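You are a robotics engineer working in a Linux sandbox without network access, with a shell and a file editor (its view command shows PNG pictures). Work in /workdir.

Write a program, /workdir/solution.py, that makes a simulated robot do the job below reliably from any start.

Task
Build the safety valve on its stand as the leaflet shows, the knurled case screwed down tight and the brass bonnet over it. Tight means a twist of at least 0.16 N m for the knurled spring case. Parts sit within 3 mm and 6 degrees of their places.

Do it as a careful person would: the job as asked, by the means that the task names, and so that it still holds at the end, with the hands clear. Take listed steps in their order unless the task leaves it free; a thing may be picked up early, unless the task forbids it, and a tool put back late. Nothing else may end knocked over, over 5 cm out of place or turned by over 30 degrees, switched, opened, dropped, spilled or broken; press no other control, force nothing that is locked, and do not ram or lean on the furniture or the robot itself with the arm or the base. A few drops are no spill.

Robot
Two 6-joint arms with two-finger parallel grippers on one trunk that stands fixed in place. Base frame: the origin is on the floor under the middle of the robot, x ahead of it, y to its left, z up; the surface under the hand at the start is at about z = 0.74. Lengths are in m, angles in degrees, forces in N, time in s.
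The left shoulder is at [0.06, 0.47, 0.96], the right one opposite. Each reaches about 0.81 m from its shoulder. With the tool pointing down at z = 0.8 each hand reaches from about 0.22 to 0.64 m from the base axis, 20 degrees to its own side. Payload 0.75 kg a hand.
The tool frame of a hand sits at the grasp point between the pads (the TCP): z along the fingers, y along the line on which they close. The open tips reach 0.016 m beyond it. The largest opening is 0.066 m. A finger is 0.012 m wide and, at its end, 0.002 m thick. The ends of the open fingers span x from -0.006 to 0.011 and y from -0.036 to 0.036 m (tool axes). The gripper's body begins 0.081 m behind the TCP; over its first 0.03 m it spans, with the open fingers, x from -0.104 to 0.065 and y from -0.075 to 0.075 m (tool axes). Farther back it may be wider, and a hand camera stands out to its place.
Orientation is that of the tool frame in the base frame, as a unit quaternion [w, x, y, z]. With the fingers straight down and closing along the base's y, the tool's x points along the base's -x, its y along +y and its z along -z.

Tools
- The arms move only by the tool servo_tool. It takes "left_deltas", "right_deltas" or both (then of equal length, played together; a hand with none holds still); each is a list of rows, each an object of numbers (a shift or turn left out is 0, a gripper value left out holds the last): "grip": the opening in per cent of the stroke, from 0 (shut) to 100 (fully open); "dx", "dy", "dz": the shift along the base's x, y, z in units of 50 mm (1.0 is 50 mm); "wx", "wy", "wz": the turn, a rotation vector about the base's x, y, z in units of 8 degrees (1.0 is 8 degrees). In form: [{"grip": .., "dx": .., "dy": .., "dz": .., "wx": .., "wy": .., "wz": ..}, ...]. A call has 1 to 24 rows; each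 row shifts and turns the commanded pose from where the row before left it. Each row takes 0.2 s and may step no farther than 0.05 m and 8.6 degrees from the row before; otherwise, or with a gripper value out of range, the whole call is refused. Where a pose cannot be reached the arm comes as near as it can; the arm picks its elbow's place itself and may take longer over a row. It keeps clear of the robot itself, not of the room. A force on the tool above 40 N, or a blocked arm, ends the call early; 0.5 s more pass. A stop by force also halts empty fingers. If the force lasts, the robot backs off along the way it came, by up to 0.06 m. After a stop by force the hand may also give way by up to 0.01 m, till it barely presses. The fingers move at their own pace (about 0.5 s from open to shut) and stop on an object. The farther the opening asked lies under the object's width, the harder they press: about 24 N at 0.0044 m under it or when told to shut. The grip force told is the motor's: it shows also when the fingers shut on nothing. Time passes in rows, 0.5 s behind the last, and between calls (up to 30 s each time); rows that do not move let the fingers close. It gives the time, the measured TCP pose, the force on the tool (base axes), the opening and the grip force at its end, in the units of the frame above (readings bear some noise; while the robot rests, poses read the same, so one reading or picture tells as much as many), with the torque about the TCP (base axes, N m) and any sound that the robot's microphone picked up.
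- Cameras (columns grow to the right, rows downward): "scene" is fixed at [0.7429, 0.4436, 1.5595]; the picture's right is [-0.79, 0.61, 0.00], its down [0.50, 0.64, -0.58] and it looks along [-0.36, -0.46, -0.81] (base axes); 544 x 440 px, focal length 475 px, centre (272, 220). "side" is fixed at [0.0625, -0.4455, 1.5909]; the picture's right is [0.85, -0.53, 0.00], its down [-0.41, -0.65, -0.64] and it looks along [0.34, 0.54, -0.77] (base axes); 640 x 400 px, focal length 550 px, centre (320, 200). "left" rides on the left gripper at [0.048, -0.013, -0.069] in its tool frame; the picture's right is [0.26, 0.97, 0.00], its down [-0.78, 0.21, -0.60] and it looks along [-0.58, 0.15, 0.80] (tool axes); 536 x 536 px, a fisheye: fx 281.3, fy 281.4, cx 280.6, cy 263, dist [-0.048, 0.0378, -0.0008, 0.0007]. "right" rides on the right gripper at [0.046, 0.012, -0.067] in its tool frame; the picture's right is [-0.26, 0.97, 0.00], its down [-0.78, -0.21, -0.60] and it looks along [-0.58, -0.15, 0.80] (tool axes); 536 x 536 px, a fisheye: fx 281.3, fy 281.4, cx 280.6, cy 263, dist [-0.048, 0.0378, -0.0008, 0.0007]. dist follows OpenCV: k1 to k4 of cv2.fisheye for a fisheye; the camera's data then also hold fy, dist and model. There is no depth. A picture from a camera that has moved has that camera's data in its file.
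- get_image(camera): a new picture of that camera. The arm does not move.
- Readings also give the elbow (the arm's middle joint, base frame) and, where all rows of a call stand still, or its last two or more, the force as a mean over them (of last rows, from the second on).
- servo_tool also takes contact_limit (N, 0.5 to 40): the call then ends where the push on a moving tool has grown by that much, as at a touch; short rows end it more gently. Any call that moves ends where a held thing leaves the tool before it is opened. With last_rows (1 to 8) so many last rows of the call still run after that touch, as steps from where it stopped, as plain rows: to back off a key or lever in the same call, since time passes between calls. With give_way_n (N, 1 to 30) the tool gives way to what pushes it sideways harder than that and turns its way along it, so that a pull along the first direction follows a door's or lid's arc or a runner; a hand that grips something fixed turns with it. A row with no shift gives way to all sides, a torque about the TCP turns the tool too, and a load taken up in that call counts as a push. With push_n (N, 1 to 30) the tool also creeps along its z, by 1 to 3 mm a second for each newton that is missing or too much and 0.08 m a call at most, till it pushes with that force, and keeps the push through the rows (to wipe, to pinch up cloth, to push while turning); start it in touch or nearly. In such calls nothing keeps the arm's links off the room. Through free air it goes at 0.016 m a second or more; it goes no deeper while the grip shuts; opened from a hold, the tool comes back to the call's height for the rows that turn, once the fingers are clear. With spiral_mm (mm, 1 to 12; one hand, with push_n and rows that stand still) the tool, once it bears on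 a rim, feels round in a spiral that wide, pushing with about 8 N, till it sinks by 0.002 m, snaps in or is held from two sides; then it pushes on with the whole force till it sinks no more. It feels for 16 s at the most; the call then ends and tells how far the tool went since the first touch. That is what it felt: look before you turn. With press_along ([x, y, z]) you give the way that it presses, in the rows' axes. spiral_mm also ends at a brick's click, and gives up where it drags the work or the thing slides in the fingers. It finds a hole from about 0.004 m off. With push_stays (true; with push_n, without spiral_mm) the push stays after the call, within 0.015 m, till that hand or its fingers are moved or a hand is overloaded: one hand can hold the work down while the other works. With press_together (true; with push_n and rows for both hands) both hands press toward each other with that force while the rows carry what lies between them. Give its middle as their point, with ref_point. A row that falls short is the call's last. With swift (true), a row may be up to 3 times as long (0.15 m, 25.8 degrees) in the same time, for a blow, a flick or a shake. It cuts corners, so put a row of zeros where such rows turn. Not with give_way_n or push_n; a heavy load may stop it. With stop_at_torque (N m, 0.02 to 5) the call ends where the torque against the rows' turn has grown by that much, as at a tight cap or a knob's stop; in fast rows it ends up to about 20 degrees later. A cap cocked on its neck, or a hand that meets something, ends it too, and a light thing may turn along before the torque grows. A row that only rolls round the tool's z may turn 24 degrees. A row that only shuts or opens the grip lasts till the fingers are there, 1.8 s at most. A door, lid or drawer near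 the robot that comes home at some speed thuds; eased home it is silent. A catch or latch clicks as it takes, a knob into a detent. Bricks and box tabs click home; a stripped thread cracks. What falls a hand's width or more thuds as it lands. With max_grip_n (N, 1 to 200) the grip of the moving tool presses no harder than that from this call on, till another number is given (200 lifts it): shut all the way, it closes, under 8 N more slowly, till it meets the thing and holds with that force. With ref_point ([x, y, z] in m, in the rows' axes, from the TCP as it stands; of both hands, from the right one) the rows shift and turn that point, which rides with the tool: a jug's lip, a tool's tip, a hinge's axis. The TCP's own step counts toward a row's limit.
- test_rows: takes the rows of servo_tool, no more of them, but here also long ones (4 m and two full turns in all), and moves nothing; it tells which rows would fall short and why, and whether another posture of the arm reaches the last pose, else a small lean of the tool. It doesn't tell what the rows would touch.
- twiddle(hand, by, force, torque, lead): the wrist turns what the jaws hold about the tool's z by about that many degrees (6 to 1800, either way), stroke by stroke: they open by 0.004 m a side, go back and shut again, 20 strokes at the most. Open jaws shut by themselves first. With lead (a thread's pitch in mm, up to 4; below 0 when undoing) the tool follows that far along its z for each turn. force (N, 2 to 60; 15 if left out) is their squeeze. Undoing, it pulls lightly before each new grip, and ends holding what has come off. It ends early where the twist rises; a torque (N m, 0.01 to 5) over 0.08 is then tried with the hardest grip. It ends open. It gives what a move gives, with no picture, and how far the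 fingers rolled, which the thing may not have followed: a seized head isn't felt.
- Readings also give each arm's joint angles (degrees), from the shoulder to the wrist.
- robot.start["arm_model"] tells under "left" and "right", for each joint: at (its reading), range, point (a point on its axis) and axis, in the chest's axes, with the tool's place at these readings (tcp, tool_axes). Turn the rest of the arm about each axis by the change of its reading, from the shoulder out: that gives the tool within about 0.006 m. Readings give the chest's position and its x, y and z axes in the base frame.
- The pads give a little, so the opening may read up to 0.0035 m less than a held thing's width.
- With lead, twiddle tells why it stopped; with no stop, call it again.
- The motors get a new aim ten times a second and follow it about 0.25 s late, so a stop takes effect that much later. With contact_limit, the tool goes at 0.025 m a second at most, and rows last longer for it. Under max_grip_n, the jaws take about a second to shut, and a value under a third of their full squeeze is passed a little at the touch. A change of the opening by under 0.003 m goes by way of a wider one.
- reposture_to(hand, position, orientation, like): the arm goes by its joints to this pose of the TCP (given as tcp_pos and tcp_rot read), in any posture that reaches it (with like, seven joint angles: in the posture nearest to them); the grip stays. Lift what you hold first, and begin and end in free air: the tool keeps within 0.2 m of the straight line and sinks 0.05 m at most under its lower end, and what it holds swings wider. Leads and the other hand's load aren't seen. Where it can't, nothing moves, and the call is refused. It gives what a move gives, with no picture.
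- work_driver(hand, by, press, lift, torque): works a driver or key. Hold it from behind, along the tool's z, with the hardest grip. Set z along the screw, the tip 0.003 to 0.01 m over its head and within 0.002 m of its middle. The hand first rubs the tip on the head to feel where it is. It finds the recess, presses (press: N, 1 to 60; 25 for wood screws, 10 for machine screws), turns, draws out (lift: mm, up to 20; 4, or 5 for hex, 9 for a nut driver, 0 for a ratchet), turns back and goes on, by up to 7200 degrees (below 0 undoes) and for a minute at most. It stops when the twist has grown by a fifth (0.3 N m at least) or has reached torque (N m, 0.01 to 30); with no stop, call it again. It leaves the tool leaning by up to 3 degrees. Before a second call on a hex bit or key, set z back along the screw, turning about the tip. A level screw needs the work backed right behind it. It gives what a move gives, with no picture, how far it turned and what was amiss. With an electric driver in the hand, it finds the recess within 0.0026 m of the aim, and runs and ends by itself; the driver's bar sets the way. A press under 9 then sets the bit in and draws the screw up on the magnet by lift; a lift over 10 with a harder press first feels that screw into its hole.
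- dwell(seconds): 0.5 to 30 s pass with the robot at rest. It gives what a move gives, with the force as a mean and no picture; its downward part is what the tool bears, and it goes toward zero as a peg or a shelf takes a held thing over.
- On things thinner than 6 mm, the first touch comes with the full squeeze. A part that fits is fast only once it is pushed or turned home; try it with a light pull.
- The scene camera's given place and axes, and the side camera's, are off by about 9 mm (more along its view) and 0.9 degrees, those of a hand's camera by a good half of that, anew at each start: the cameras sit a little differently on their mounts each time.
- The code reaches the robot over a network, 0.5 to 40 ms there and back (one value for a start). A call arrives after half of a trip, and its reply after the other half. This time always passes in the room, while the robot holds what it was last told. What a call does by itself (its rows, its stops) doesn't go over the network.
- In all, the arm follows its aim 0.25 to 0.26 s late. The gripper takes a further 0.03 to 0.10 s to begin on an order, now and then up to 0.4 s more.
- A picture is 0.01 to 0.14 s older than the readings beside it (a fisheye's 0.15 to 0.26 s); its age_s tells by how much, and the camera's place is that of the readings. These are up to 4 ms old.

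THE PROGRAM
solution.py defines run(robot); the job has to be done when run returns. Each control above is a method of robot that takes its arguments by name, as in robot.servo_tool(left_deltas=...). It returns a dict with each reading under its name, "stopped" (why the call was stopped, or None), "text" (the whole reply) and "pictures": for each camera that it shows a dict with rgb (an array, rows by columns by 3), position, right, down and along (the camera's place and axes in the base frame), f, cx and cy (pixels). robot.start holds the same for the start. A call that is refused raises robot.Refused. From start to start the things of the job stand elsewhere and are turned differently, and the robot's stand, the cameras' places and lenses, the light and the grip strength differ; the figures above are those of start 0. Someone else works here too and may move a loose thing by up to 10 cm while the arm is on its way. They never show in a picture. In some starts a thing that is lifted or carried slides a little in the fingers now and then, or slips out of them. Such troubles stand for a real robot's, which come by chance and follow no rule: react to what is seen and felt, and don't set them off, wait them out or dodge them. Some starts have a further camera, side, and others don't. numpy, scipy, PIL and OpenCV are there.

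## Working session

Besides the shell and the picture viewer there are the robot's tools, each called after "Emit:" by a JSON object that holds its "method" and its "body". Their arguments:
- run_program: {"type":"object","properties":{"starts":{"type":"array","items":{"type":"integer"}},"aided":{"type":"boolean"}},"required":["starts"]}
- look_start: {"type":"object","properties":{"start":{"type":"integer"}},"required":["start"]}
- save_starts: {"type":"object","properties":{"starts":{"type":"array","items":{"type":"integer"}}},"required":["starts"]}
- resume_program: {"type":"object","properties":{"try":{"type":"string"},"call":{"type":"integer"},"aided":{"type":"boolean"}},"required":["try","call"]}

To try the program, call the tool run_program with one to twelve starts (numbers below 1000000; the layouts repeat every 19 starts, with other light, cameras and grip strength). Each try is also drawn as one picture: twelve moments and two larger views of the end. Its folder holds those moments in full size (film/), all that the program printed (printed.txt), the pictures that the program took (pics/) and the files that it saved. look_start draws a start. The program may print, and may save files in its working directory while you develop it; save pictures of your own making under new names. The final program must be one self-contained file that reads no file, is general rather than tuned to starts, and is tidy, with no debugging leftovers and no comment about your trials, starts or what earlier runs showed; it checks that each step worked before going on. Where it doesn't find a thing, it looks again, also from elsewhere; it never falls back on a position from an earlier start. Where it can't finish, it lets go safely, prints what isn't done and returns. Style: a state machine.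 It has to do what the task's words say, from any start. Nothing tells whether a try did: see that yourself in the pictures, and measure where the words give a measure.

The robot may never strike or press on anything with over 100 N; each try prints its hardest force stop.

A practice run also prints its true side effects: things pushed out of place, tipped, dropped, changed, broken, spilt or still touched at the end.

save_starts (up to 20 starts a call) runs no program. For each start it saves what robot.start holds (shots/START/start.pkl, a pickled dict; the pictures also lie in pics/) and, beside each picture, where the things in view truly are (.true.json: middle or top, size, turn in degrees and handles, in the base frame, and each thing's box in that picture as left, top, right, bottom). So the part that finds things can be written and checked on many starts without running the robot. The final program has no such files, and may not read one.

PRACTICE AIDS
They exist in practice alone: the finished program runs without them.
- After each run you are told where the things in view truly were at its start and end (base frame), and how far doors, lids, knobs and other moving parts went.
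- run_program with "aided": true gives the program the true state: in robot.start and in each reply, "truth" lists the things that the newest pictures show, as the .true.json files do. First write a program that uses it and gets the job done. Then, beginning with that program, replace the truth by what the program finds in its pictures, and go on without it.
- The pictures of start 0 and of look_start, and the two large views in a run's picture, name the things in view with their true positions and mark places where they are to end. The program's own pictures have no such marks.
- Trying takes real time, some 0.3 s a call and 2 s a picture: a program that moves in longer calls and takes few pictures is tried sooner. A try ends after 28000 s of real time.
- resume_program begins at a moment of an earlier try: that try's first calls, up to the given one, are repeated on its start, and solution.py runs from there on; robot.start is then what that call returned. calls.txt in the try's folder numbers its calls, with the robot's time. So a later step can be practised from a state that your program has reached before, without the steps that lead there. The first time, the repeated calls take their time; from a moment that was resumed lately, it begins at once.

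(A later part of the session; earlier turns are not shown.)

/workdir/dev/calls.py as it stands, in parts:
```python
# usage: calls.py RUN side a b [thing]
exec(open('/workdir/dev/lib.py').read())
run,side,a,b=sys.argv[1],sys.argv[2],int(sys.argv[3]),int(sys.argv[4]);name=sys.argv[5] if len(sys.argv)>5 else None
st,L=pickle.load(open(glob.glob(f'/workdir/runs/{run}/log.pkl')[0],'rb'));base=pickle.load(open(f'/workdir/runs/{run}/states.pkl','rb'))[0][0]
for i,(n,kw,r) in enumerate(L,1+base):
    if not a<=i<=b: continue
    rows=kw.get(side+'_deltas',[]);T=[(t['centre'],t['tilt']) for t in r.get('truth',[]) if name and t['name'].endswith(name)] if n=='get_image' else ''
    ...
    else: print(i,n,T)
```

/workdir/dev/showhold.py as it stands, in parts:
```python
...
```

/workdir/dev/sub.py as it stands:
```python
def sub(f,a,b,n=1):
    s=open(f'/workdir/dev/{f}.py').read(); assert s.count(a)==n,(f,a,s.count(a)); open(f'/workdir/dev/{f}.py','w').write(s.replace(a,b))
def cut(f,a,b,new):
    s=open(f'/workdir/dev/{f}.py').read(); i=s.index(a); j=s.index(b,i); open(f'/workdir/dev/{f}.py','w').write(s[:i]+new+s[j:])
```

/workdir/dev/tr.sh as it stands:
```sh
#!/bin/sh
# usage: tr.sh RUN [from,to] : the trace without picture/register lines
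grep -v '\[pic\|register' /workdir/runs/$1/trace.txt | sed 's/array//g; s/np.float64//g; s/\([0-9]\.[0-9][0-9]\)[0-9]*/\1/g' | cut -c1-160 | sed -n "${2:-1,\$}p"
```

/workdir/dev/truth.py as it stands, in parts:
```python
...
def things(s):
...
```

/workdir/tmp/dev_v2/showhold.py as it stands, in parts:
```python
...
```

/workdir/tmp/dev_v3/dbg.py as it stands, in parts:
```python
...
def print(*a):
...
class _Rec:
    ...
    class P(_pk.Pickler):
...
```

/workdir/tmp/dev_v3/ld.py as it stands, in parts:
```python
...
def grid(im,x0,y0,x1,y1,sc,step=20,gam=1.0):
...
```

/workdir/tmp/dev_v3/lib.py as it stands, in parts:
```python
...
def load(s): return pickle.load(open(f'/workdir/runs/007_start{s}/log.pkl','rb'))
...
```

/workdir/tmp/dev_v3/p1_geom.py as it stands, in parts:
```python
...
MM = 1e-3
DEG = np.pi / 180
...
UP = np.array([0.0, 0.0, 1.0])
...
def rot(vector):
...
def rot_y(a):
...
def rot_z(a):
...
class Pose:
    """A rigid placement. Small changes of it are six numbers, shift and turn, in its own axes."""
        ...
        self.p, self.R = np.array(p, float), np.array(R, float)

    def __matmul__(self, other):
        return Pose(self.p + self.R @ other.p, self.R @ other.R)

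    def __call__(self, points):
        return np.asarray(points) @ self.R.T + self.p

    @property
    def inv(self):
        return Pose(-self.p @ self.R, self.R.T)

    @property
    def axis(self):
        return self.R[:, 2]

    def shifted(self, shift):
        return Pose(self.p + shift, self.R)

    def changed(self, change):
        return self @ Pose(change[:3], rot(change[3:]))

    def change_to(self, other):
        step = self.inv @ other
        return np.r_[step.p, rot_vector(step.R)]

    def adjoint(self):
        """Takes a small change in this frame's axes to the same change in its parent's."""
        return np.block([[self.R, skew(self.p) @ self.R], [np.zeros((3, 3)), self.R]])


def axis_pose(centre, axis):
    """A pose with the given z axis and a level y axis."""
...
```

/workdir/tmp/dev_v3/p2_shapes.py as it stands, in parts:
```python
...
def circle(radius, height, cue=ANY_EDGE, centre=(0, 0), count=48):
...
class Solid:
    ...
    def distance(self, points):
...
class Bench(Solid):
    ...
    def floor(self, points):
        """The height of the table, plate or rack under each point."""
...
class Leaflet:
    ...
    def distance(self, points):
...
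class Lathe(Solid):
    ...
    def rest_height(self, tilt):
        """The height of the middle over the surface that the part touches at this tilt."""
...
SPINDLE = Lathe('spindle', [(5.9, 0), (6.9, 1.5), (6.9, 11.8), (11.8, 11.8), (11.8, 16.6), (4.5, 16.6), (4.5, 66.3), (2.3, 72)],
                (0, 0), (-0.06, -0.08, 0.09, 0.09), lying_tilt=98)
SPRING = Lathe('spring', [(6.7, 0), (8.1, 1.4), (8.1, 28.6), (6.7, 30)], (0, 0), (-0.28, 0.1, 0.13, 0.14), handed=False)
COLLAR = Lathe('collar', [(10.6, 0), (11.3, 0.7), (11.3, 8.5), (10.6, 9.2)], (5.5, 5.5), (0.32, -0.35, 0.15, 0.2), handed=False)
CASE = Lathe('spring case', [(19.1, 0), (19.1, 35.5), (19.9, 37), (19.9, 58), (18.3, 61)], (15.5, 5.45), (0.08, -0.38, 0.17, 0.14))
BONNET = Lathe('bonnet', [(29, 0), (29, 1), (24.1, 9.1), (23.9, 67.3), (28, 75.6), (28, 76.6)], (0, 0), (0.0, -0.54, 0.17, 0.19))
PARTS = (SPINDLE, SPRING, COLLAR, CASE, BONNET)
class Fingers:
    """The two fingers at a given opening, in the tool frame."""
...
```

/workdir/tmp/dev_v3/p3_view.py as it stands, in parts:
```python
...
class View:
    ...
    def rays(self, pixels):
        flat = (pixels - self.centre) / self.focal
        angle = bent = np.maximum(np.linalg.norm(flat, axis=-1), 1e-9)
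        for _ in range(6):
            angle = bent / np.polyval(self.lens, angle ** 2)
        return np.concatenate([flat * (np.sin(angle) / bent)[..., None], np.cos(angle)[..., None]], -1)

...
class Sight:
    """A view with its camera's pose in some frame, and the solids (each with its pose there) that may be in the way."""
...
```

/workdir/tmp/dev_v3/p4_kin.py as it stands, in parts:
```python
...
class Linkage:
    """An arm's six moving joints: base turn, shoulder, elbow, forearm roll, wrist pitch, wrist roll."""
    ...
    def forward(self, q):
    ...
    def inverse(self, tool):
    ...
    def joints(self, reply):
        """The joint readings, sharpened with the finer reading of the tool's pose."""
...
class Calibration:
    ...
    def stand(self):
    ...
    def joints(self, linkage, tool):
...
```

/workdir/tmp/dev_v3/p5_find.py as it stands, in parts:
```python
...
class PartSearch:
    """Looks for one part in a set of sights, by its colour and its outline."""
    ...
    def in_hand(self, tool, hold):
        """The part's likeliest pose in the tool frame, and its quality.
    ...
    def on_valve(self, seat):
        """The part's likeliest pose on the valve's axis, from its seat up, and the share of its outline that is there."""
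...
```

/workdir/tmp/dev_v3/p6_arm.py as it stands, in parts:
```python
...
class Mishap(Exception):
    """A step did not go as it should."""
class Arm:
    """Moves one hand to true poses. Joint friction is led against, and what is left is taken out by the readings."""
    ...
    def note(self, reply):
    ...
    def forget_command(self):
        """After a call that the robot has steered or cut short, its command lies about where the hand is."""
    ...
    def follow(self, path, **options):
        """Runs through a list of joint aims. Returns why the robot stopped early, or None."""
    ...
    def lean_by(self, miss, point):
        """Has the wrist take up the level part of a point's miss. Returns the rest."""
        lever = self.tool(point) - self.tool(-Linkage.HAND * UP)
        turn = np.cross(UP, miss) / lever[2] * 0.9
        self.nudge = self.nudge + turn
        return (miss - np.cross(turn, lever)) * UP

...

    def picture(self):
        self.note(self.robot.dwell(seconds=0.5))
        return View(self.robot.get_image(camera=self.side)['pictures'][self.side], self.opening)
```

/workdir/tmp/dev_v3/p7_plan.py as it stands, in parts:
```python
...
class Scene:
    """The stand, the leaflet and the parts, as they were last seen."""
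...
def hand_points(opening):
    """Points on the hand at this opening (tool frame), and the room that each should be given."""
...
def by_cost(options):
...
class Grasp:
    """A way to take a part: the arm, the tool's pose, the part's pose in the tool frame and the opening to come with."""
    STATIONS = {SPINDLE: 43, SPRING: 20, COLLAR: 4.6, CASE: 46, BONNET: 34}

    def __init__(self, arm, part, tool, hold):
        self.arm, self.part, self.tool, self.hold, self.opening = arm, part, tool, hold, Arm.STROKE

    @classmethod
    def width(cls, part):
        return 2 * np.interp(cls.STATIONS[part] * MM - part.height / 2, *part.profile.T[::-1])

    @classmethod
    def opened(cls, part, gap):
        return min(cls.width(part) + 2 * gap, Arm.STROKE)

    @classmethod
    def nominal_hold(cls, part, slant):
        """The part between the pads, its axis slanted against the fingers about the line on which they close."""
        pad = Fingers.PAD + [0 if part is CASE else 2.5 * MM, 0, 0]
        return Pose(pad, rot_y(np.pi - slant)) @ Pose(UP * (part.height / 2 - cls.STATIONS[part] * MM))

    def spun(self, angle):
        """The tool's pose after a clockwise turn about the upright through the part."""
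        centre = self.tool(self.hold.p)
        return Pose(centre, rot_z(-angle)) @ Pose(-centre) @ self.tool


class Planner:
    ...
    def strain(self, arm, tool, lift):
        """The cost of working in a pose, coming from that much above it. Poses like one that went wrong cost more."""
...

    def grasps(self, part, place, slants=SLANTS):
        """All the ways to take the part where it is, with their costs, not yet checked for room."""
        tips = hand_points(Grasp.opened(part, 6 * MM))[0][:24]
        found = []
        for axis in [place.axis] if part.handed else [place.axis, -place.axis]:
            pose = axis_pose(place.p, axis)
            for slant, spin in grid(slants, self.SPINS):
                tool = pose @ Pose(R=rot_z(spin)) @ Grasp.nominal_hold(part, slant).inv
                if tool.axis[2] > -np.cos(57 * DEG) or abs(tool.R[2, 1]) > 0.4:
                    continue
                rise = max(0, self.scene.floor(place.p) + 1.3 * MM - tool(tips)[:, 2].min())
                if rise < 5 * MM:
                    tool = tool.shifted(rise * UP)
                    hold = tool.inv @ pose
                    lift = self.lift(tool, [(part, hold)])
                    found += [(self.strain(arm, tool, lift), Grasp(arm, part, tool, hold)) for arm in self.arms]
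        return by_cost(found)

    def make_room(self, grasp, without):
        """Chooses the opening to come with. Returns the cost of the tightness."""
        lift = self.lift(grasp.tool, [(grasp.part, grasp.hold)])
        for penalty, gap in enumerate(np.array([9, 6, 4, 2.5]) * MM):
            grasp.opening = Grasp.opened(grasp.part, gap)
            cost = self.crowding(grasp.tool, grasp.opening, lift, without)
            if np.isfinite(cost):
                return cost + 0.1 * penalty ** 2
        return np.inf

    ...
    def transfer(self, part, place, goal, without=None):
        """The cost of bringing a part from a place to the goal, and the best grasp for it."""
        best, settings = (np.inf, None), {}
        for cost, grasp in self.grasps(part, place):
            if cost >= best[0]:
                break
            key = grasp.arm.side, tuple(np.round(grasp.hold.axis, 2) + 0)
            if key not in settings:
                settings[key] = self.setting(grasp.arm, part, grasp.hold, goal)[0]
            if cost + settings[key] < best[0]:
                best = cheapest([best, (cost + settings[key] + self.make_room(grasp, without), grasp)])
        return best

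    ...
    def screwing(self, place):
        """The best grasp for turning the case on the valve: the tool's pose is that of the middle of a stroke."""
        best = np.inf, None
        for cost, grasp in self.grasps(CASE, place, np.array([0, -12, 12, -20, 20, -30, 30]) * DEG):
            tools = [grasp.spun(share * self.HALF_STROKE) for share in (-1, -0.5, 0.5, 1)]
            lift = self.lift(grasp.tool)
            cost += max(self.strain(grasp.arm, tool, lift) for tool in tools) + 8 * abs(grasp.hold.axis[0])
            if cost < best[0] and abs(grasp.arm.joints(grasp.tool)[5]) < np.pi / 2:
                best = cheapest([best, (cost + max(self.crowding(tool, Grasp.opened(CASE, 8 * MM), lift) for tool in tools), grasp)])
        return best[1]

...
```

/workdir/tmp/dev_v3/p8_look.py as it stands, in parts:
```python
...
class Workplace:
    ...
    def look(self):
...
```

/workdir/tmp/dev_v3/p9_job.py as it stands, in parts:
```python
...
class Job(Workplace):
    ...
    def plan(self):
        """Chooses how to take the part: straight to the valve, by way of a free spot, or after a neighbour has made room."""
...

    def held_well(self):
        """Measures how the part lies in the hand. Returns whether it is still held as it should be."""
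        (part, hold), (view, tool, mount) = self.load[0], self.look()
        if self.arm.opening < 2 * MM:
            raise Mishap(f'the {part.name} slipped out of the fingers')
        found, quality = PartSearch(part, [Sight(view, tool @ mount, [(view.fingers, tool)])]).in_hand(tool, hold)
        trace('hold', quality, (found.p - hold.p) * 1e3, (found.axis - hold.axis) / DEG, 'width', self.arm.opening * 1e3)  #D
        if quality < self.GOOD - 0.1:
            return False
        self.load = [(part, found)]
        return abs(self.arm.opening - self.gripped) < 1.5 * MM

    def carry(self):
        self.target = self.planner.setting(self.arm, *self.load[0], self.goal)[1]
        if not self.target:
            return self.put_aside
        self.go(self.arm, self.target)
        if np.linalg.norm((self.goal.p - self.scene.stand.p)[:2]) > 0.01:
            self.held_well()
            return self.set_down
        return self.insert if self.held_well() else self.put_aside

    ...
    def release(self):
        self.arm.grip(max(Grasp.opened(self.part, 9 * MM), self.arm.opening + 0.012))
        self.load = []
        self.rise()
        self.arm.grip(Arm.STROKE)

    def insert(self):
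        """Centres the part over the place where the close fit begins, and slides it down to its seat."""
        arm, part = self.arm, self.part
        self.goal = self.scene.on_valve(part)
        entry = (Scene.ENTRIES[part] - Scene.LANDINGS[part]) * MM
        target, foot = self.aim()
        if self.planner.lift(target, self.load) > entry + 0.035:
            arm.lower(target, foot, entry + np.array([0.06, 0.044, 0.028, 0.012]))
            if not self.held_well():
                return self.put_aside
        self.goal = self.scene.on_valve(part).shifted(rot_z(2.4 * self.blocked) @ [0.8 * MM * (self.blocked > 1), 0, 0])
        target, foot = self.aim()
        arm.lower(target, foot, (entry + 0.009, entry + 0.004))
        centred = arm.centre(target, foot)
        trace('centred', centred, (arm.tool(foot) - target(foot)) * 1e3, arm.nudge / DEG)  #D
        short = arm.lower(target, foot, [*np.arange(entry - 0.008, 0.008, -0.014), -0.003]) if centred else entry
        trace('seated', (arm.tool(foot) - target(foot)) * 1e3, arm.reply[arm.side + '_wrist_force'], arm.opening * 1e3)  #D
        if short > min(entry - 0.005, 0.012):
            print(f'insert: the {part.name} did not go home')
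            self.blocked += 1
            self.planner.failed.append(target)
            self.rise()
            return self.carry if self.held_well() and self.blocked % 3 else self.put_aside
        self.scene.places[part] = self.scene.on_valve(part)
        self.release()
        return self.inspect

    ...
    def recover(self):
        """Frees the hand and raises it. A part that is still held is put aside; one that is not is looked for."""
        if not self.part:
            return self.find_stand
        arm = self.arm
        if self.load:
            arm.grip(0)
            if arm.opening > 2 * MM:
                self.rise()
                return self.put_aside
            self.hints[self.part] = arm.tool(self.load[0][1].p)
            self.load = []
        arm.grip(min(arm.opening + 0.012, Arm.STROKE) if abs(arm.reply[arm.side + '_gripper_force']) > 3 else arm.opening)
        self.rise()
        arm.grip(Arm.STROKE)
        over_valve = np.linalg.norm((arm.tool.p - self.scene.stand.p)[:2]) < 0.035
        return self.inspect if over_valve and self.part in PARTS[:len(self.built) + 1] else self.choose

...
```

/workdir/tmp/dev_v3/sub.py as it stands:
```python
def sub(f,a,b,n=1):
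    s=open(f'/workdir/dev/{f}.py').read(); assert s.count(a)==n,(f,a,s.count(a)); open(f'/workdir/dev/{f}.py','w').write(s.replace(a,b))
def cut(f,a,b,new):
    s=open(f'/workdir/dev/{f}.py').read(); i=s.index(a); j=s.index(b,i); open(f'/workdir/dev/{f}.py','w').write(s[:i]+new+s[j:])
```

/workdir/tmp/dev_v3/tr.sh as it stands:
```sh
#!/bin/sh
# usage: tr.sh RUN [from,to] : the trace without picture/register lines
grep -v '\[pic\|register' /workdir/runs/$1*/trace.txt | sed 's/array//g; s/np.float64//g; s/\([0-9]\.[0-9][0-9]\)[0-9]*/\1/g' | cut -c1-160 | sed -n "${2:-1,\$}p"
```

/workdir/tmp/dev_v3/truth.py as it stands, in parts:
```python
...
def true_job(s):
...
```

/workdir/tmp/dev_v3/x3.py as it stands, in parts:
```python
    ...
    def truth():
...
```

```bash
cd /workdir; for s in 13 1; do echo ---- $s; dev/tr.sh 021_start$s/../021_start$s 2>/dev/null | head -0; grep -v '\[pic\|register' runs/021_start$s/trace.txt | grep -B3 'PRINT insert' | cut -c1-130; done; sed -i 's#runs/$1\*/trace.txt#runs/$1/trace.txt#' dev/tr.sh; python3 dev/showhold.py 021_start4 89 93 101 132
```

```text
---- 13
hold 0.92 [-0.06  0.03  0.05] [-0.15 -0.16  0.01] width 7.70
centred False [ 0.68  1.63 14.74] [ 0.05 -0.42  0.  ]
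seated [ 0.68  1.63 14.74] [1.1, 0.1, -1.2] 7.70
PRINT insert: the spindle did not go home
--
== insert call 166 collar t=233 cpu=29
centred False [ 0.44  1.16 29.35] [0.35 0.07 0.  ]
seated [ 0.44  1.16 29.35] [2.0, 2.3, -1.3] 21.30
PRINT insert: the collar did not go home
---- 1
hold 0.92 [ 0.04 -0.05 -0.07] [ 0.    0.05 -0.  ] width 39.20
centred False [ 0.52 -1.63 13.67] [-0.48  0.34  0.  ]
seated [ 0.52 -1.63 13.67] [0.4, -1.8, -2.7] 39.20
PRINT insert: the spring case did not go homeTraceback (most recent call last):
  File "/workdir/dev/showhold.py", line 6, in <module>
    im=list(L[c-base-1][2]['pictures'].values())[0]['rgb'][...,::-1]
       ~~~~~~~~~~~~~~~~~~~~~~~~~~~~~~~~~~~~~~~~~^^^
IndexError: list index out of range
```

```bash
cd /workdir
cat > tmp/t.py <<'E'
exec(open('/workdir/dev/lib.py').read())
run,side,a,b=sys.argv[1],sys.argv[2],int(sys.argv[3]),int(sys.argv[4])
st,L=pickle.load(open(f'/workdir/runs/{run}/log.pkl','rb'));K=Linkage(side)
cmd=K.forward(K.joints(st));q0=c0=np.zeros(6);p0=0
for i,(n,kw,r) in enumerate(L[:b],1):
    rows=kw.get(side+'_deltas',[])
    for w in rows:
        cmd=Pose(cmd.p+.05*np.array([w.get(k,0) for k in('dx','dy','dz')]),rot(8*DEG*np.array([w.get(k,0) for k in('wx','wy','wz')]))@cmd.R)
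    if rows and r['stopped']: cmd=K.forward(K.joints(r))
    if rows:
        q=K.joints(r);c=K.inverse(cmd);p=K.forward(q)(UP*.04)
        if i>=a: print(i,len(rows),'dcmd',(c-c0)[:5]/DEG,'dq',(q-q0)[:5]/DEG,'dp',(p-p0)*1e3,'c-q',(c-q)[:5]/DEG)
        q0,c0,p0=q,c,p
E
grep -B12 'centred False' runs/021_start13/trace.txt | grep 'call'; grep -B12 'centred False' runs/021_start1/trace.txt | grep call;  python3 tmp/t.py 021_start4 right 197 202; python3 tmp/t.py 021_start13 right 166 175;
```

```text
   [pic 15 call 67 ]
== carry call 67 spindle t=111 cpu=25
   [pic 16 call 70 ]
== insert call 70 spindle t=115 cpu=25
   [pic 17 call 76 ]
   [pic 29 call 163 ]
== carry call 163 collar t=230 cpu=28
   [pic 30 call 166 ]
== insert call 166 collar t=233 cpu=29
   [pic 32 call 176 ]
== carry call 176 spring case t=233 cpu=29
   [pic 33 call 179 ]
== insert call 179 spring case t=238 cpu=30
   [pic 34 call 185 ]
197 1 dcmd [-0.09 -0.38 -0.1   0.05 -0.45] dq [-0.    0.02 -0.05 -0.   -0.26] dp [0.76 1.02 0.23] c-q [ 0.58 -2.65  3.62 -1.04 -3.79]
198 1 dcmd [-0.04 -0.2  -0.05  0.03 -0.16] dq [-0.   -0.02 -0.2   0.02 -0.09] dp [0.72 1.12 1.41] c-q [ 0.54 -2.83  3.77 -1.04 -3.86]
199 1 dcmd [-0.02 -0.12 -0.03 -0.02  0.45] dq [ 0.01 -0.01 -0.01 -0.01 -0.01] dp [0.04 0.13 0.21] c-q [ 0.52 -2.94  3.75 -1.04 -3.4 ]
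200 1 dcmd [-0.01 -0.06 -0.01 -0.04  0.18] dq [-0.   -0.01 -0.    0.    0.  ] dp [0.01 0.01 0.09] c-q [ 0.51 -3.    3.74 -1.08 -3.23]
201 1 dcmd [-0.   -0.03 -0.01 -0.03  0.18] dq [-0.01 -0.   -0.02 -0.    0.49] dp [-1.03 -1.61 -0.15] c-q [ 0.52 -3.03  3.75 -1.11 -3.53]
202 1 dcmd [-0.01  0.01 -0.    0.04 -0.54] dq [ 0.02  0.04 -0.39 -0.01 -0.43] dp [1.93 2.93 2.14] c-q [ 0.49 -3.05  4.14 -1.06 -3.64]
167 2 dcmd [ 0.35  0.17  1.5  -0.27 -1.79] dq [-0.03  0.23  0.67 -0.41 -1.45] dp [ 2.33 -0.46 -5.32] c-q [ 0.86  0.25 -0.35 -0.93 -0.2 ]
168 1 dcmd [-0.04  0.34  0.3   0.59 -0.58] dq [ 0.01  0.31  0.15  0.41 -0.64] dp [-0.35  1.87 -3.36] c-q [ 0.81  0.27 -0.2  -0.75 -0.14]
169 1 dcmd [-0.02 -0.36 -0.18  0.12  0.59] dq [0.03 0.03 0.02 0.34 0.66] dp [-3.23 -0.9  -0.29] c-q [ 0.76 -0.12 -0.4  -0.97 -0.21]
170 1 dcmd [-0.01 -0.17 -0.08 -0.49 -0.66] dq [ 0.02  0.03 -0.01 -0.43 -0.23] dp [ 1.7  -0.44 -0.26] c-q [ 0.73 -0.32 -0.47 -1.03 -0.63]
171 1 dcmd [-0.01 -0.09 -0.05  0.26 -0.15] dq [ 0.01 -0.01  0.    0.31 -0.29] dp [0.02 1.78 0.09] c-q [ 0.72 -0.4  -0.52 -1.08 -0.49]
172 1 dcmd [-0.   -0.05 -0.02 -0.38  0.36] dq [-0.01  0.01  0.01 -0.46  0.09] dp [ 0.97 -1.66 -0.18] c-q [ 0.73 -0.46 -0.54 -1.   -0.21]
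173 1 dcmd [-0.   -0.03 -0.02  0.47  0.02] dq [ 0.02 -0.02  0.01  0.36  0.23] dp [-1.78  0.48  0.17] c-q [ 0.71 -0.47 -0.57 -0.9  -0.43]
174 1 dcmd [-0.   -0.    0.   -0.37 -0.43] dq [ 0.01 -0.03  0.02 -0.02 -0.52] dp [1.57 1.42 0.09] c-q [ 0.7  -0.45 -0.59 -1.25 -0.33]
175 2 dcmd [-0.3  -1.45 -1.58  0.35  2.41] dq [ 0.   -0.81 -0.75  0.02  1.87] dp [-1.04 -0.71 10.6 ] c-q [ 0.39 -1.1  -1.41 -0.92  0.21]
```

```bash
cd /workdir; python3 - <<'E'
exec(open('dev/sub.py').read())
cut('p6_arm','        for _ in range(6):\n            miss = target(point)','    def picture(self):','''        for tolerance in within * np.linspace(1, 3, 12):
            miss = target(point) - self.tool(point)
            if np.hypot(*miss[:2]) < tolerance:
                return True
            self.lean_by(miss, point)
            if np.linalg.norm(self.nudge) > 3 * DEG or self.follow([self.aim]):
                break
        self.offset, self.nudge = self.in_force
        return False

    def grip(self, opening):
        share = float(np.clip(100 * opening / self.STROKE, 0, 100))
        if self.note(self.robot.servo_tool(**{self.side + '_deltas': [{'grip': share}]}))['stopped']:
            self.forget_command()
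            self.note(self.robot.servo_tool(**{self.side + '_deltas': [{'grip': share}]}))

''')
sub('p6_arm','np.cross(UP, miss) / lever[2] * 0.9','0.7 * np.cross(UP, miss) / lever[2]')
cut('p7_plan','    STATIONS = {','    def spun(','''    # Where along each part the pads may go, in mm from its foot. The first, deepest hold is the safest.
    STATIONS = {SPINDLE: (33, 43), SPRING: (13, 20), COLLAR: (4.6,), CASE: (24, 46), BONNET: (34,)}

    def __init__(self, arm, part, station, tool, hold):
        self.arm, self.part, self.station, self.tool, self.hold, self.opening = arm, part, station, tool, hold, Arm.STROKE

    @classmethod
    def width(cls, part):
        return 2 * np.interp(cls.STATIONS[part][-1] * MM - part.height / 2, *part.profile.T[::-1])

    @classmethod
    def opened(cls, part, gap):
        return min(cls.width(part) + 2 * gap, Arm.STROKE)

    @staticmethod
    def nominal_hold(part, station, slant):
        """The part between the pads, its axis slanted against the fingers about the line on which they close."""
        pad = Fingers.PAD + [0 if part is CASE else 2.5 * MM, 0, 0]
        return Pose(pad, rot_y(np.pi - slant)) @ Pose(UP * (part.height / 2 - station * MM))

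''')
cut('p7_plan','    def grasps(self','    def make_room(','''    def grasps(self, part, place, stations, slants=SLANTS):
        """All the ways to take the part where it is, with their costs, not yet checked for room."""
        tips = hand_points(Grasp.opened(part, 6 * MM))[0][:24]
        found = []
        for axis in [place.axis] if part.handed else [place.axis, -place.axis]:
            pose = axis_pose(place.p, axis)
            for slant, spin in grid(slants, self.SPINS):
                R = pose.R @ rot_z(spin) @ rot_y(slant - np.pi)
                if R[2, 2] > -np.cos(57 * DEG) or abs(R[2, 1]) > 0.4:
                    continue
                for rank, station in enumerate(stations):
                    tool = Pose(pose.p - R @ Grasp.nominal_hold(part, station, slant).p, R)
                    rise = max(0, self.scene.floor(place.p) + 1.3 * MM - tool(tips)[:, 2].min())
                    if rise < 5 * MM:
                        tool = tool.shifted(rise * UP)
                        hold = tool.inv @ pose
                        lift = self.lift(tool, [(part, hold)])
                        found += [(self.strain(arm, tool, lift) + rank, Grasp(arm, part, station, tool, hold)) for arm in self.arms]
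        return by_cost(found)

''')
sub('p7_plan','self.grasps(part, place):','self.grasps(part, place, Grasp.STATIONS[part]):')
sub('p7_plan','key = grasp.arm.side, tuple(','key = grasp.arm.side, grasp.station, tuple(')
sub('p7_plan','self.grasps(CASE, place, np.array','self.grasps(CASE, place, Grasp.STATIONS[CASE][-1:], np.array')
cut('p9_job','    def held_well(self):','    def carry(self):','''    @property
    def holding(self):
        return bool(self.load) and self.arm.opening > self.gripped - 3 * MM

    def held_well(self):
        """Measures how the part lies in the hand. Returns whether it is still held as it should be.

        Where it can't be made out, the load also gets the lowest pose to which it may have slid.
        """
        (part, hold), (view, tool, mount) = self.load[0], self.look()
        if not self.holding:
            raise Mishap(f'the {part.name} slipped out of the fingers')
        found, quality = PartSearch(part, [Sight(view, tool @ mount, [(view.fingers, tool)])]).in_hand(tool, hold)
        trace('hold', quality, (found.p - hold.p) * 1e3, (found.axis - hold.axis) / DEG, 'width', self.arm.opening * 1e3)  #D
        if quality < self.GOOD - 0.1:
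            self.load = [(part, hold), (part, hold.shifted(-0.6 * part.height * tool.R[2]))]
            return False
        self.load = [(part, found)]
        return self.arm.opening < self.gripped + 2.5 * MM

''')
sub('p9_job','        if short > min(entry - 0.005, 0.012):','        if self.holding and short > min(entry - 0.005, 0.012):')
sub('p9_job','''            if arm.opening > 2 * MM:
                self.rise()''','''            if self.holding:
                self.rise()''')
sub('p9_job','''        self.arm.grip(max(Grasp.opened(self.part, 9 * MM), self.arm.opening + 0.012))
        self.load = []
''','''        self.arm.grip(max(Grasp.opened(self.part, 9 * MM), self.arm.opening + 0.012))
        self.load = []
''')
E
cat > tmp/t.py <<'E'
exec(open('/workdir/dev/truth.py').read())
def trace(*a): pass
for s in map(int,sys.argv[1:]):
    job=true_job(s);sc=job.scene;P=job.planner;out=[]
    for part in PARTS:
        t0=time.time()
        c,g=P.transfer(part,sc.places[part],sc.on_valve(part));o=f'{part.name[-6:]} {c:.1f}'
        if g:o+=f' {g.arm.side[0]}{np.degrees(np.arcsin(g.hold.axis[0])):.0f} s{g.station:.0f} o{(g.opening-Grasp.width(part))*500:.0f}'
        if time.time()-t0>3:o+=f' [{time.time()-t0:.0f}s]'
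        out.append(o);sc.places[part]=sc.on_valve(part)
    print(s,' | '.join(out),flush=True)
E
(python3 tmp/t.py 0 1 2 3 4 5 6 7 8 9 > tmp/o1 & python3 tmp/t.py 10 11 12 13 14 15 16 17 18 > tmp/o2; wait); cat tmp/o1 tmp/o2
```

```text
0 pindle 0.3 l0 s33 o9 | spring 1.1 l-10 s13 o9 | collar 0.3 l-10 s5 o9 | g case 2.7 l-30 s24 o9 | bonnet 3.2 r-30 s34 o9
1 pindle 0.0 l0 s33 o9 | spring 1.2 l-20 s13 o9 | collar 0.0 l0 s5 o9 | g case 3.7 r-30 s24 o9 | bonnet 0.3 l0 s34 o9
2 pindle 0.3 r-10 s33 o9 | spring 1.7 r-10 s13 o9 | collar 0.0 l0 s5 o9 | g case 1.4 l-20 s24 o9 | bonnet 0.6 r-10 s34 o9
3 pindle 1.9 l-20 s33 o9 | spring 0.5 l0 s13 o9 | collar 0.3 l-10 s5 o9 | g case 1.5 l-20 s24 o9 | bonnet 0.5 l-10 s34 o9
4 pindle 1.0 r-20 s33 o9 | spring 8.5 r52 s13 o9 | collar 0.3 l-10 s5 o9 | g case 1.2 r-20 s24 o9 | bonnet 0.5 l-10 s34 o9
5 pindle 0.7 l-10 s33 o9 | spring 1.1 r-10 s13 o9 | collar 0.3 l-10 s5 o9 | g case 1.6 r-20 s24 o9 | bonnet 1.3 r-20 s34 o9
6 pindle 0.0 r0 s33 o9 | spring 2.2 l-20 s13 o9 | collar 2.8 l-20 s5 o9 | g case 0.0 r0 s24 o9 | bonnet 0.6 r-10 s34 o9
7 pindle 0.3 l-10 s33 o9 | spring 1.0 l-20 s13 o9 | collar 0.2 l0 s5 o9 | g case 2.5 l-30 s24 o9 | bonnet 2.9 r-30 s34 o9
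8 pindle 0.0 r0 s33 o9 | spring 2.2 l-20 s13 o9 | collar 2.2 l-20 s5 o9 | g case 0.0 r0 s24 o9 | bonnet 1.6 r-20 s34 o9
9 pindle 0.4 r-10 s33 o9 | spring 0.1 r0 s13 o9 | collar 1.9 l-20 s5 o9 | g case 1.2 r-20 s24 o9 | bonnet 0.3 r0 s34 o9
10 pindle 2.3 l-30 s33 o9 | spring 0.3 r-10 s13 o9 | collar 1.0 l-10 s5 o9 | g case 0.3 r-10 s24 o9 | bonnet 0.5 r-10 s34 o9
11 pindle 0.0 r0 s33 o9 | spring 0.0 r0 s13 o9 | collar 0.3 l-10 s5 o9 | g case 1.1 r-20 s24 o9 | bonnet 0.3 r0 s34 o9
12 pindle 7.3 l52 s33 o9 | spring 9.0 r-45 s20 o3 | collar 2.2 l-30 s5 o9 | g case 0.9 r-10 s24 o9 | bonnet 1.3 r-20 s34 o9
13 pindle 0.0 r0 s33 o9 | spring 7.1 l52 s13 o6 | collar 0.0 r0 s5 o9 | g case 0.0 r0 s24 o9 | bonnet 0.3 r0 s34 o9
14 pindle 0.0 r0 s33 o9 | spring 0.6 l-10 s13 o9 | collar 0.3 l-10 s5 o9 | g case 0.0 r0 s24 o9 | bonnet 1.1 r-10 s34 o9
15 pindle 0.5 l-10 s33 o9 | spring 0.3 l-10 s13 o9 | collar 1.5 r-10 s5 o9 | g case 0.7 r-10 s24 o9 | bonnet 1.1 r-10 s34 o9
16 pindle 0.3 l-10 s33 o9 | spring 1.0 r-20 s13 o9 | collar 0.8 r-10 s5 o9 | g case 0.3 l-10 s24 o9 | bonnet 1.2 r-10 s34 o9
17 pindle 0.0 r0 s33 o9 | spring 4.2 r-30 s13 o9 | collar 0.3 r-10 s5 o9 | g case 0.0 r0 s24 o9 | bonnet 0.3 r0 s34 o9
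18 pindle 0.3 l-10 s33 o9 | spring 0.8 l-10 s13 o9 | collar 0.3 l0 s5 o9 | g case 0.2 l0 s24 o9 | bonnet 1.7 r-20 s34 o9
```

```bash
cd /workdir
grep -n "holding\|STATIONS" dev/p*.py | cut -c1-150
cat > tmp/t.py <<'E'
exec(open('/workdir/dev/truth.py').read())
def trace(*a): pass
rng=np.random.default_rng(int(sys.argv[1]));t00=time.time()
while time.time()-t00<420:
    s=rng.integers(19);job=true_job(s);sc=job.scene;P=job.planner;k=rng.integers(5);part=PARTS[k]
    for p in PARTS[:k]: sc.places[p]=sc.on_valve(p,Scene.SEATS);job.built.append(p)
    o=sc.places.pop(part).p
    while True:
        u=rng.random();xy=(o*(1-u)+sc.stand.p*u)[:2]+rng.normal(0,.04,2);tilt=part.lying_tilt*DEG if rng.random()<.8 else np.pi*(part is CASE)
        c=np.r_[xy,0];c[2]=sc.floor(c)+part.rest_height(tilt);pl=Pose(c,rot_z(rng.random()*6.28)@rot_y(tilt))
        pts=pl(np.vstack([circle(r/MM*.95,z/MM*.95,count=12)[:,:3] for r,z in part.profile]))
        if sc.distance(pts).min()>0 and c[0]>.22: break
    sc.places[part]=pl;job.part=part;t0=time.time()
    try: nxt=job.plan();nxt=nxt if nxt.__name__=='approach' else nxt();res='room '+job.part.name if job.part is not part else ('direct' if np.linalg.norm((job.goal.p-sc.stand.p)[:2])<.01 else 'relay')
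    except Mishap as m: res='NONE'
    print(s,part.name,f'tilt {tilt/DEG:.0f}',sc.stand.inv(c)*1e3,c[:2],f'yaw {np.degrees(np.arctan2(*pl.axis[1::-1])):.0f}',res,f'{time.time()-t0:.0f}s',flush=True)
E
(python3 tmp/t.py 1 > tmp/o1 & python3 tmp/t.py 2 > tmp/o2; wait); cat tmp/o1 tmp/o2 | sort -k2,3 | cut -c1-120
```

```text
dev/p7_plan.py:76:    STATIONS = {SPINDLE: (33, 43), SPRING: (13, 20), COLLAR: (4.6,), CASE: (24, 46), BONNET: (34,)}
dev/p7_plan.py:83:        return 2 * np.interp(cls.STATIONS[part][-1] * MM - part.height / 2, *part.profile.T[::-1])
dev/p7_plan.py:192:        for cost, grasp in self.grasps(part, place, Grasp.STATIONS[part]):
dev/p7_plan.py:222:        for cost, grasp in self.grasps(CASE, place, Grasp.STATIONS[CASE][-1:], np.array([0, -12, 12, -20, 20, -30, 30]) * DEG):
dev/p9_job.py:178:    def holding(self):
dev/p9_job.py:187:        if not self.holding:
dev/p9_job.py:238:        if self.holding and short > min(entry - 0.005, 0.012):
dev/p9_job.py:366:            if self.holding:
0 bonnet tilt 90 [-48.25  91.42  29.  ] [0.4  0.17] yaw -145 direct 0s
1 bonnet tilt 90 [-147.8   -95.71   29.  ] [0.25 0.04] yaw -172 relay 13s
12 bonnet tilt 90 [ 202.19 -214.42   29.  ] [ 0.61 -0.18] yaw 83 relay 15s
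12 bonnet tilt 90 [-39.65 -28.17  39.  ] [0.36 0.  ] yaw -38 NONE 38s
14 bonnet tilt 90 [107.77 -89.74  29.  ] [ 0.46 -0.11] yaw -129 direct 0s
14 bonnet tilt 90 [137.96 -41.01  29.  ] [ 0.49 -0.06] yaw -52 direct 0s
14 bonnet tilt 90 [149.14 -58.31  29.  ] [ 0.5  -0.08] yaw -139 direct 0s
4 bonnet tilt 90 [-90.35  14.08  29.  ] [0.31 0.04] yaw 4 relay 14s
5 bonnet tilt 90 [ 21.72 -80.34  29.  ] [ 0.43 -0.06] yaw -166 direct 0s
5 bonnet tilt 90 [ 25.66 -55.9   39.  ] [ 0.43 -0.03] yaw 64 relay 16s
6 bonnet tilt 90 [  8.31 -44.74  39.  ] [ 0.42 -0.12] yaw -165 NONE 27s
8 bonnet tilt 0 [ 98.91 104.58  38.3 ] [0.5  0.03] yaw 0 direct 0s
8 bonnet tilt 90 [ 25.24 -53.59  39.  ] [ 0.43 -0.13] yaw 10 relay 24s
8 bonnet tilt 90 [202.01  54.93  29.  ] [ 0.61 -0.02] yaw 23 relay 15s
8 bonnet tilt 90 [49.12 88.66 29.  ] [0.45 0.01] yaw 160 direct 0s
9 bonnet tilt 0 [  48.57 -220.72   38.3 ] [ 0.46 -0.29] yaw 0 direct 0s
9 bonnet tilt 90 [   4.87 -174.6    29.  ] [ 0.42 -0.25] yaw 80 direct 0s
1 collar tilt 90 [61.97 74.76 11.3 ] [0.46 0.2 ] yaw 106 direct 0s
10 collar tilt 90 [ 89.35 150.17  11.3 ] [0.5  0.12] yaw -125 direct 0s
11 collar tilt 90 [132.39 141.24  11.3 ] [0.49 0.11] yaw 32 direct 0s
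14 collar tilt 0 [60.1  21.79  4.6 ] [ 0.41 -0.  ] yaw 0 direct 1s
15 collar tilt 0 [-13.33 -37.86  14.6 ] [ 0.39 -0.01] yaw 0 direct 1s
15 collar tilt 90 [37.54 19.15 21.3 ] [0.44 0.04] yaw 135 NONE 7s
17 collar tilt 90 [ 66.62 -92.1   11.3 ] [ 0.47 -0.22] yaw 79 direct 0s
17 collar tilt 90 [103.4  -74.81  11.3 ] [ 0.51 -0.2 ] yaw -69 direct 0s
2 collar tilt 90 [-28.4  137.27  25.3 ] [0.33 0.16] yaw -158 direct 0s
3 collar tilt 0 [-44.89  40.96  14.6 ] [0.41 0.11] yaw 0 direct 1s
3 collar tilt 90 [ 7.72 37.86 21.3 ] [0.46 0.11] yaw -164 room bonnet 15s
3 collar tilt 90 [-19.59 -44.83  21.3 ] [0.43 0.03] yaw 75 direct 0s
3 collar tilt 90 [-32.83  73.18  11.3 ] [0.42 0.14] yaw 15 direct 0s
8 collar tilt 0 [-44.33 160.64  18.6 ] [0.36 0.09] yaw 0 direct 0s
8 collar tilt 90 [  9.51 -39.41  21.3 ] [ 0.41 -0.12] yaw 152 room spring case 16s
8 collar tilt 90 [-60.33 136.01  25.3 ] [0.34 0.06] yaw 41 direct 0s
11 spindle tilt 98 [   5.69 -100.65    8.99] [ 0.36 -0.13] yaw -124 relay 16s
15 spindle tilt 0 [-134.43    3.17   36.  ] [0.27 0.03] yaw 0 direct 0s
16 spindle tilt 98 [70.49 -3.26  8.99] [0.47 0.02] yaw 93 direct 0s
17 spindle tilt 98 [  82.89 -128.83    8.99] [ 0.49 -0.26] yaw 102 direct 0s
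18 spindle tilt 98 [-71.59  47.87   8.99] [0.33 0.07] yaw 54 relay 21s
2 spindle tilt 98 [  26.33 -160.19    8.99] [ 0.38 -0.13] yaw -42 relay 19s
3 spindle tilt 98 [  74.12 -108.52    8.99] [ 0.53 -0.04] yaw 176 direct 0s
3 spindle tilt 98 [159.1   22.04   8.99] [0.61 0.09] yaw -171 direct 0s
4 spindle tilt 0 [ 26.61 -70.96  36.  ] [ 0.43 -0.04] yaw 0 direct 0s
4 spindle tilt 98 [  -0.31 -108.32    8.99] [ 0.4  -0.08] yaw 53 room spring 45s
4 spindle tilt 98 [  28.02 -151.07    8.99] [ 0.43 -0.12] yaw 13 relay 18s
8 spindle tilt 98 [-81.77 -61.88   8.99] [ 0.32 -0.14] yaw -117 relay 16s
8 spindle tilt 98 [-82.33 -89.38   8.99] [ 0.32 -0.16] yaw -159 relay 18s
10 spring case tilt 90 [ -46.62 -101.11   19.9 ] [ 0.36 -0.13] yaw -117 direct 0s
10 spring case tilt 90 [-51.16 -91.67  19.9 ] [ 0.36 -0.12] yaw -10 relay 26s
11 spring case tilt 90 [125.7   6.3  19.9] [ 0.48 -0.02] yaw -138 direct 0s
11 spring case tilt 90 [151.62 -24.9   19.9 ] [ 0.51 -0.05] yaw 93 direct 0s
12 spring case tilt 90 [ -82.4  -123.55   19.9 ] [ 0.32 -0.09] yaw -99 direct 0s
13 spring case tilt 90 [-15.6  -83.64  19.9 ] [ 0.39 -0.21] yaw 28 direct 0s
15 spring case tilt 90 [-82.32 -89.44  19.9 ] [ 0.32 -0.06] yaw -45 direct 0s
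17 spring case tilt 90 [  60.37 -104.63   19.9 ] [ 0.46 -0.23] yaw 102 direct 0s
17 spring case tilt 90 [ -24.19 -103.38   19.9 ] [ 0.38 -0.23] yaw 106 direct 0s
17 spring case tilt 90 [ 13.64 -46.19  29.9 ] [ 0.42 -0.17] yaw 9 direct 0s
2 spring case tilt 90 [117.61 -44.61  19.9 ] [ 0.47 -0.02] yaw -94 relay 27s
4 spring case tilt 90 [ 78.13 -29.99  19.9 ] [ 0.48 -0.  ] yaw 139 relay 32s
4 spring case tilt 90 [-39.54  39.97  29.9 ] [0.36 0.07] yaw -62 direct 0s
5 spring case tilt 90 [116.79 -21.48  19.9 ] [0.53 0.  ] yaw -108 direct 0s
8 spring case tilt 90 [  29.79 -126.17   19.9 ] [ 0.43 -0.2 ] yaw -153 direct 0s
8 spring case tilt 90 [-11.57 -57.38  29.9 ] [ 0.39 -0.13] yaw -148 direct 0s
8 spring case tilt 90 [-31.21 -42.57  29.9 ] [ 0.37 -0.12] yaw -172 direct 0s
1 spring tilt 90 [ 34.23 -26.36  18.1 ] [0.43 0.1 ] yaw -143 room collar 79s
10 spring tilt 0 [  3.25 -41.44  25.  ] [ 0.41 -0.07] yaw 0 direct 1s
10 spring tilt 90 [ -12.82 -102.48    8.1 ] [ 0.4  -0.13] yaw 128 direct 1s
10 spring tilt 90 [ 39.55 -49.44  18.1 ] [ 0.45 -0.08] yaw -19 relay 48s
14 spring tilt 90 [ 5.91 82.82  8.1 ] [0.36 0.06] yaw 94 direct 1s
14 spring tilt 90 [-67.28 165.19  22.1 ] [0.28 0.14] yaw -31 direct 0s
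14 spring tilt 90 [-7.92 85.95  8.1 ] [0.34 0.06] yaw 115 direct 1s
15 spring tilt 90 [-22.96  77.25   8.1 ] [0.38 0.1 ] yaw 145 relay 54s
15 spring tilt 90 [-23.65  80.49   8.1 ] [0.38 0.11] yaw -98 direct 1s
15 spring tilt 90 [-73.15  29.6    8.1 ] [0.33 0.06] yaw 96 direct 1s
15 spring tilt 90 [-8.1  95.53  8.1 ] [0.4  0.12] yaw 6 direct 0s
17 spring tilt 90 [ 14.9  165.47  22.1 ] [0.42 0.04] yaw -7 direct 1s
17 spring tilt 90 [ 30.32 184.86  22.1 ] [0.44 0.06] yaw -12 direct 1s
17 spring tilt 90 [11.95 77.67  8.1 ] [ 0.42 -0.05] yaw 109 direct 1s
18 spring tilt 90 [ 16.55 -53.65  18.1 ] [ 0.42 -0.02] yaw -33 direct 1s
18 spring tilt 90 [ 77.7  -39.48   8.1 ] [ 0.48 -0.01] yaw -39 relay 43s
18 spring tilt 90 [ 86.92 -67.28   8.1 ] [ 0.49 -0.03] yaw 38 direct 63s
2 spring tilt 90 [ 96.51 -41.64   8.1 ] [ 0.45 -0.02] yaw -13 direct 1s
2 spring tilt 90 [-14.83  58.93  18.1 ] [0.34 0.09] yaw -143 direct 1s
3 spring tilt 90 [-75.88  99.2    8.1 ] [0.38 0.17] yaw -75 direct 0s
4 spring tilt 0 [ -5.72 -71.05  15.  ] [ 0.4  -0.04] yaw 0 direct 1s
7 spring tilt 0 [123.9   56.72  15.  ] [0.58 0.12] yaw 0 direct 0s
8 spring tilt 0 [-139.3   188.98   15.  ] [0.27 0.11] yaw 0 direct 1s
```

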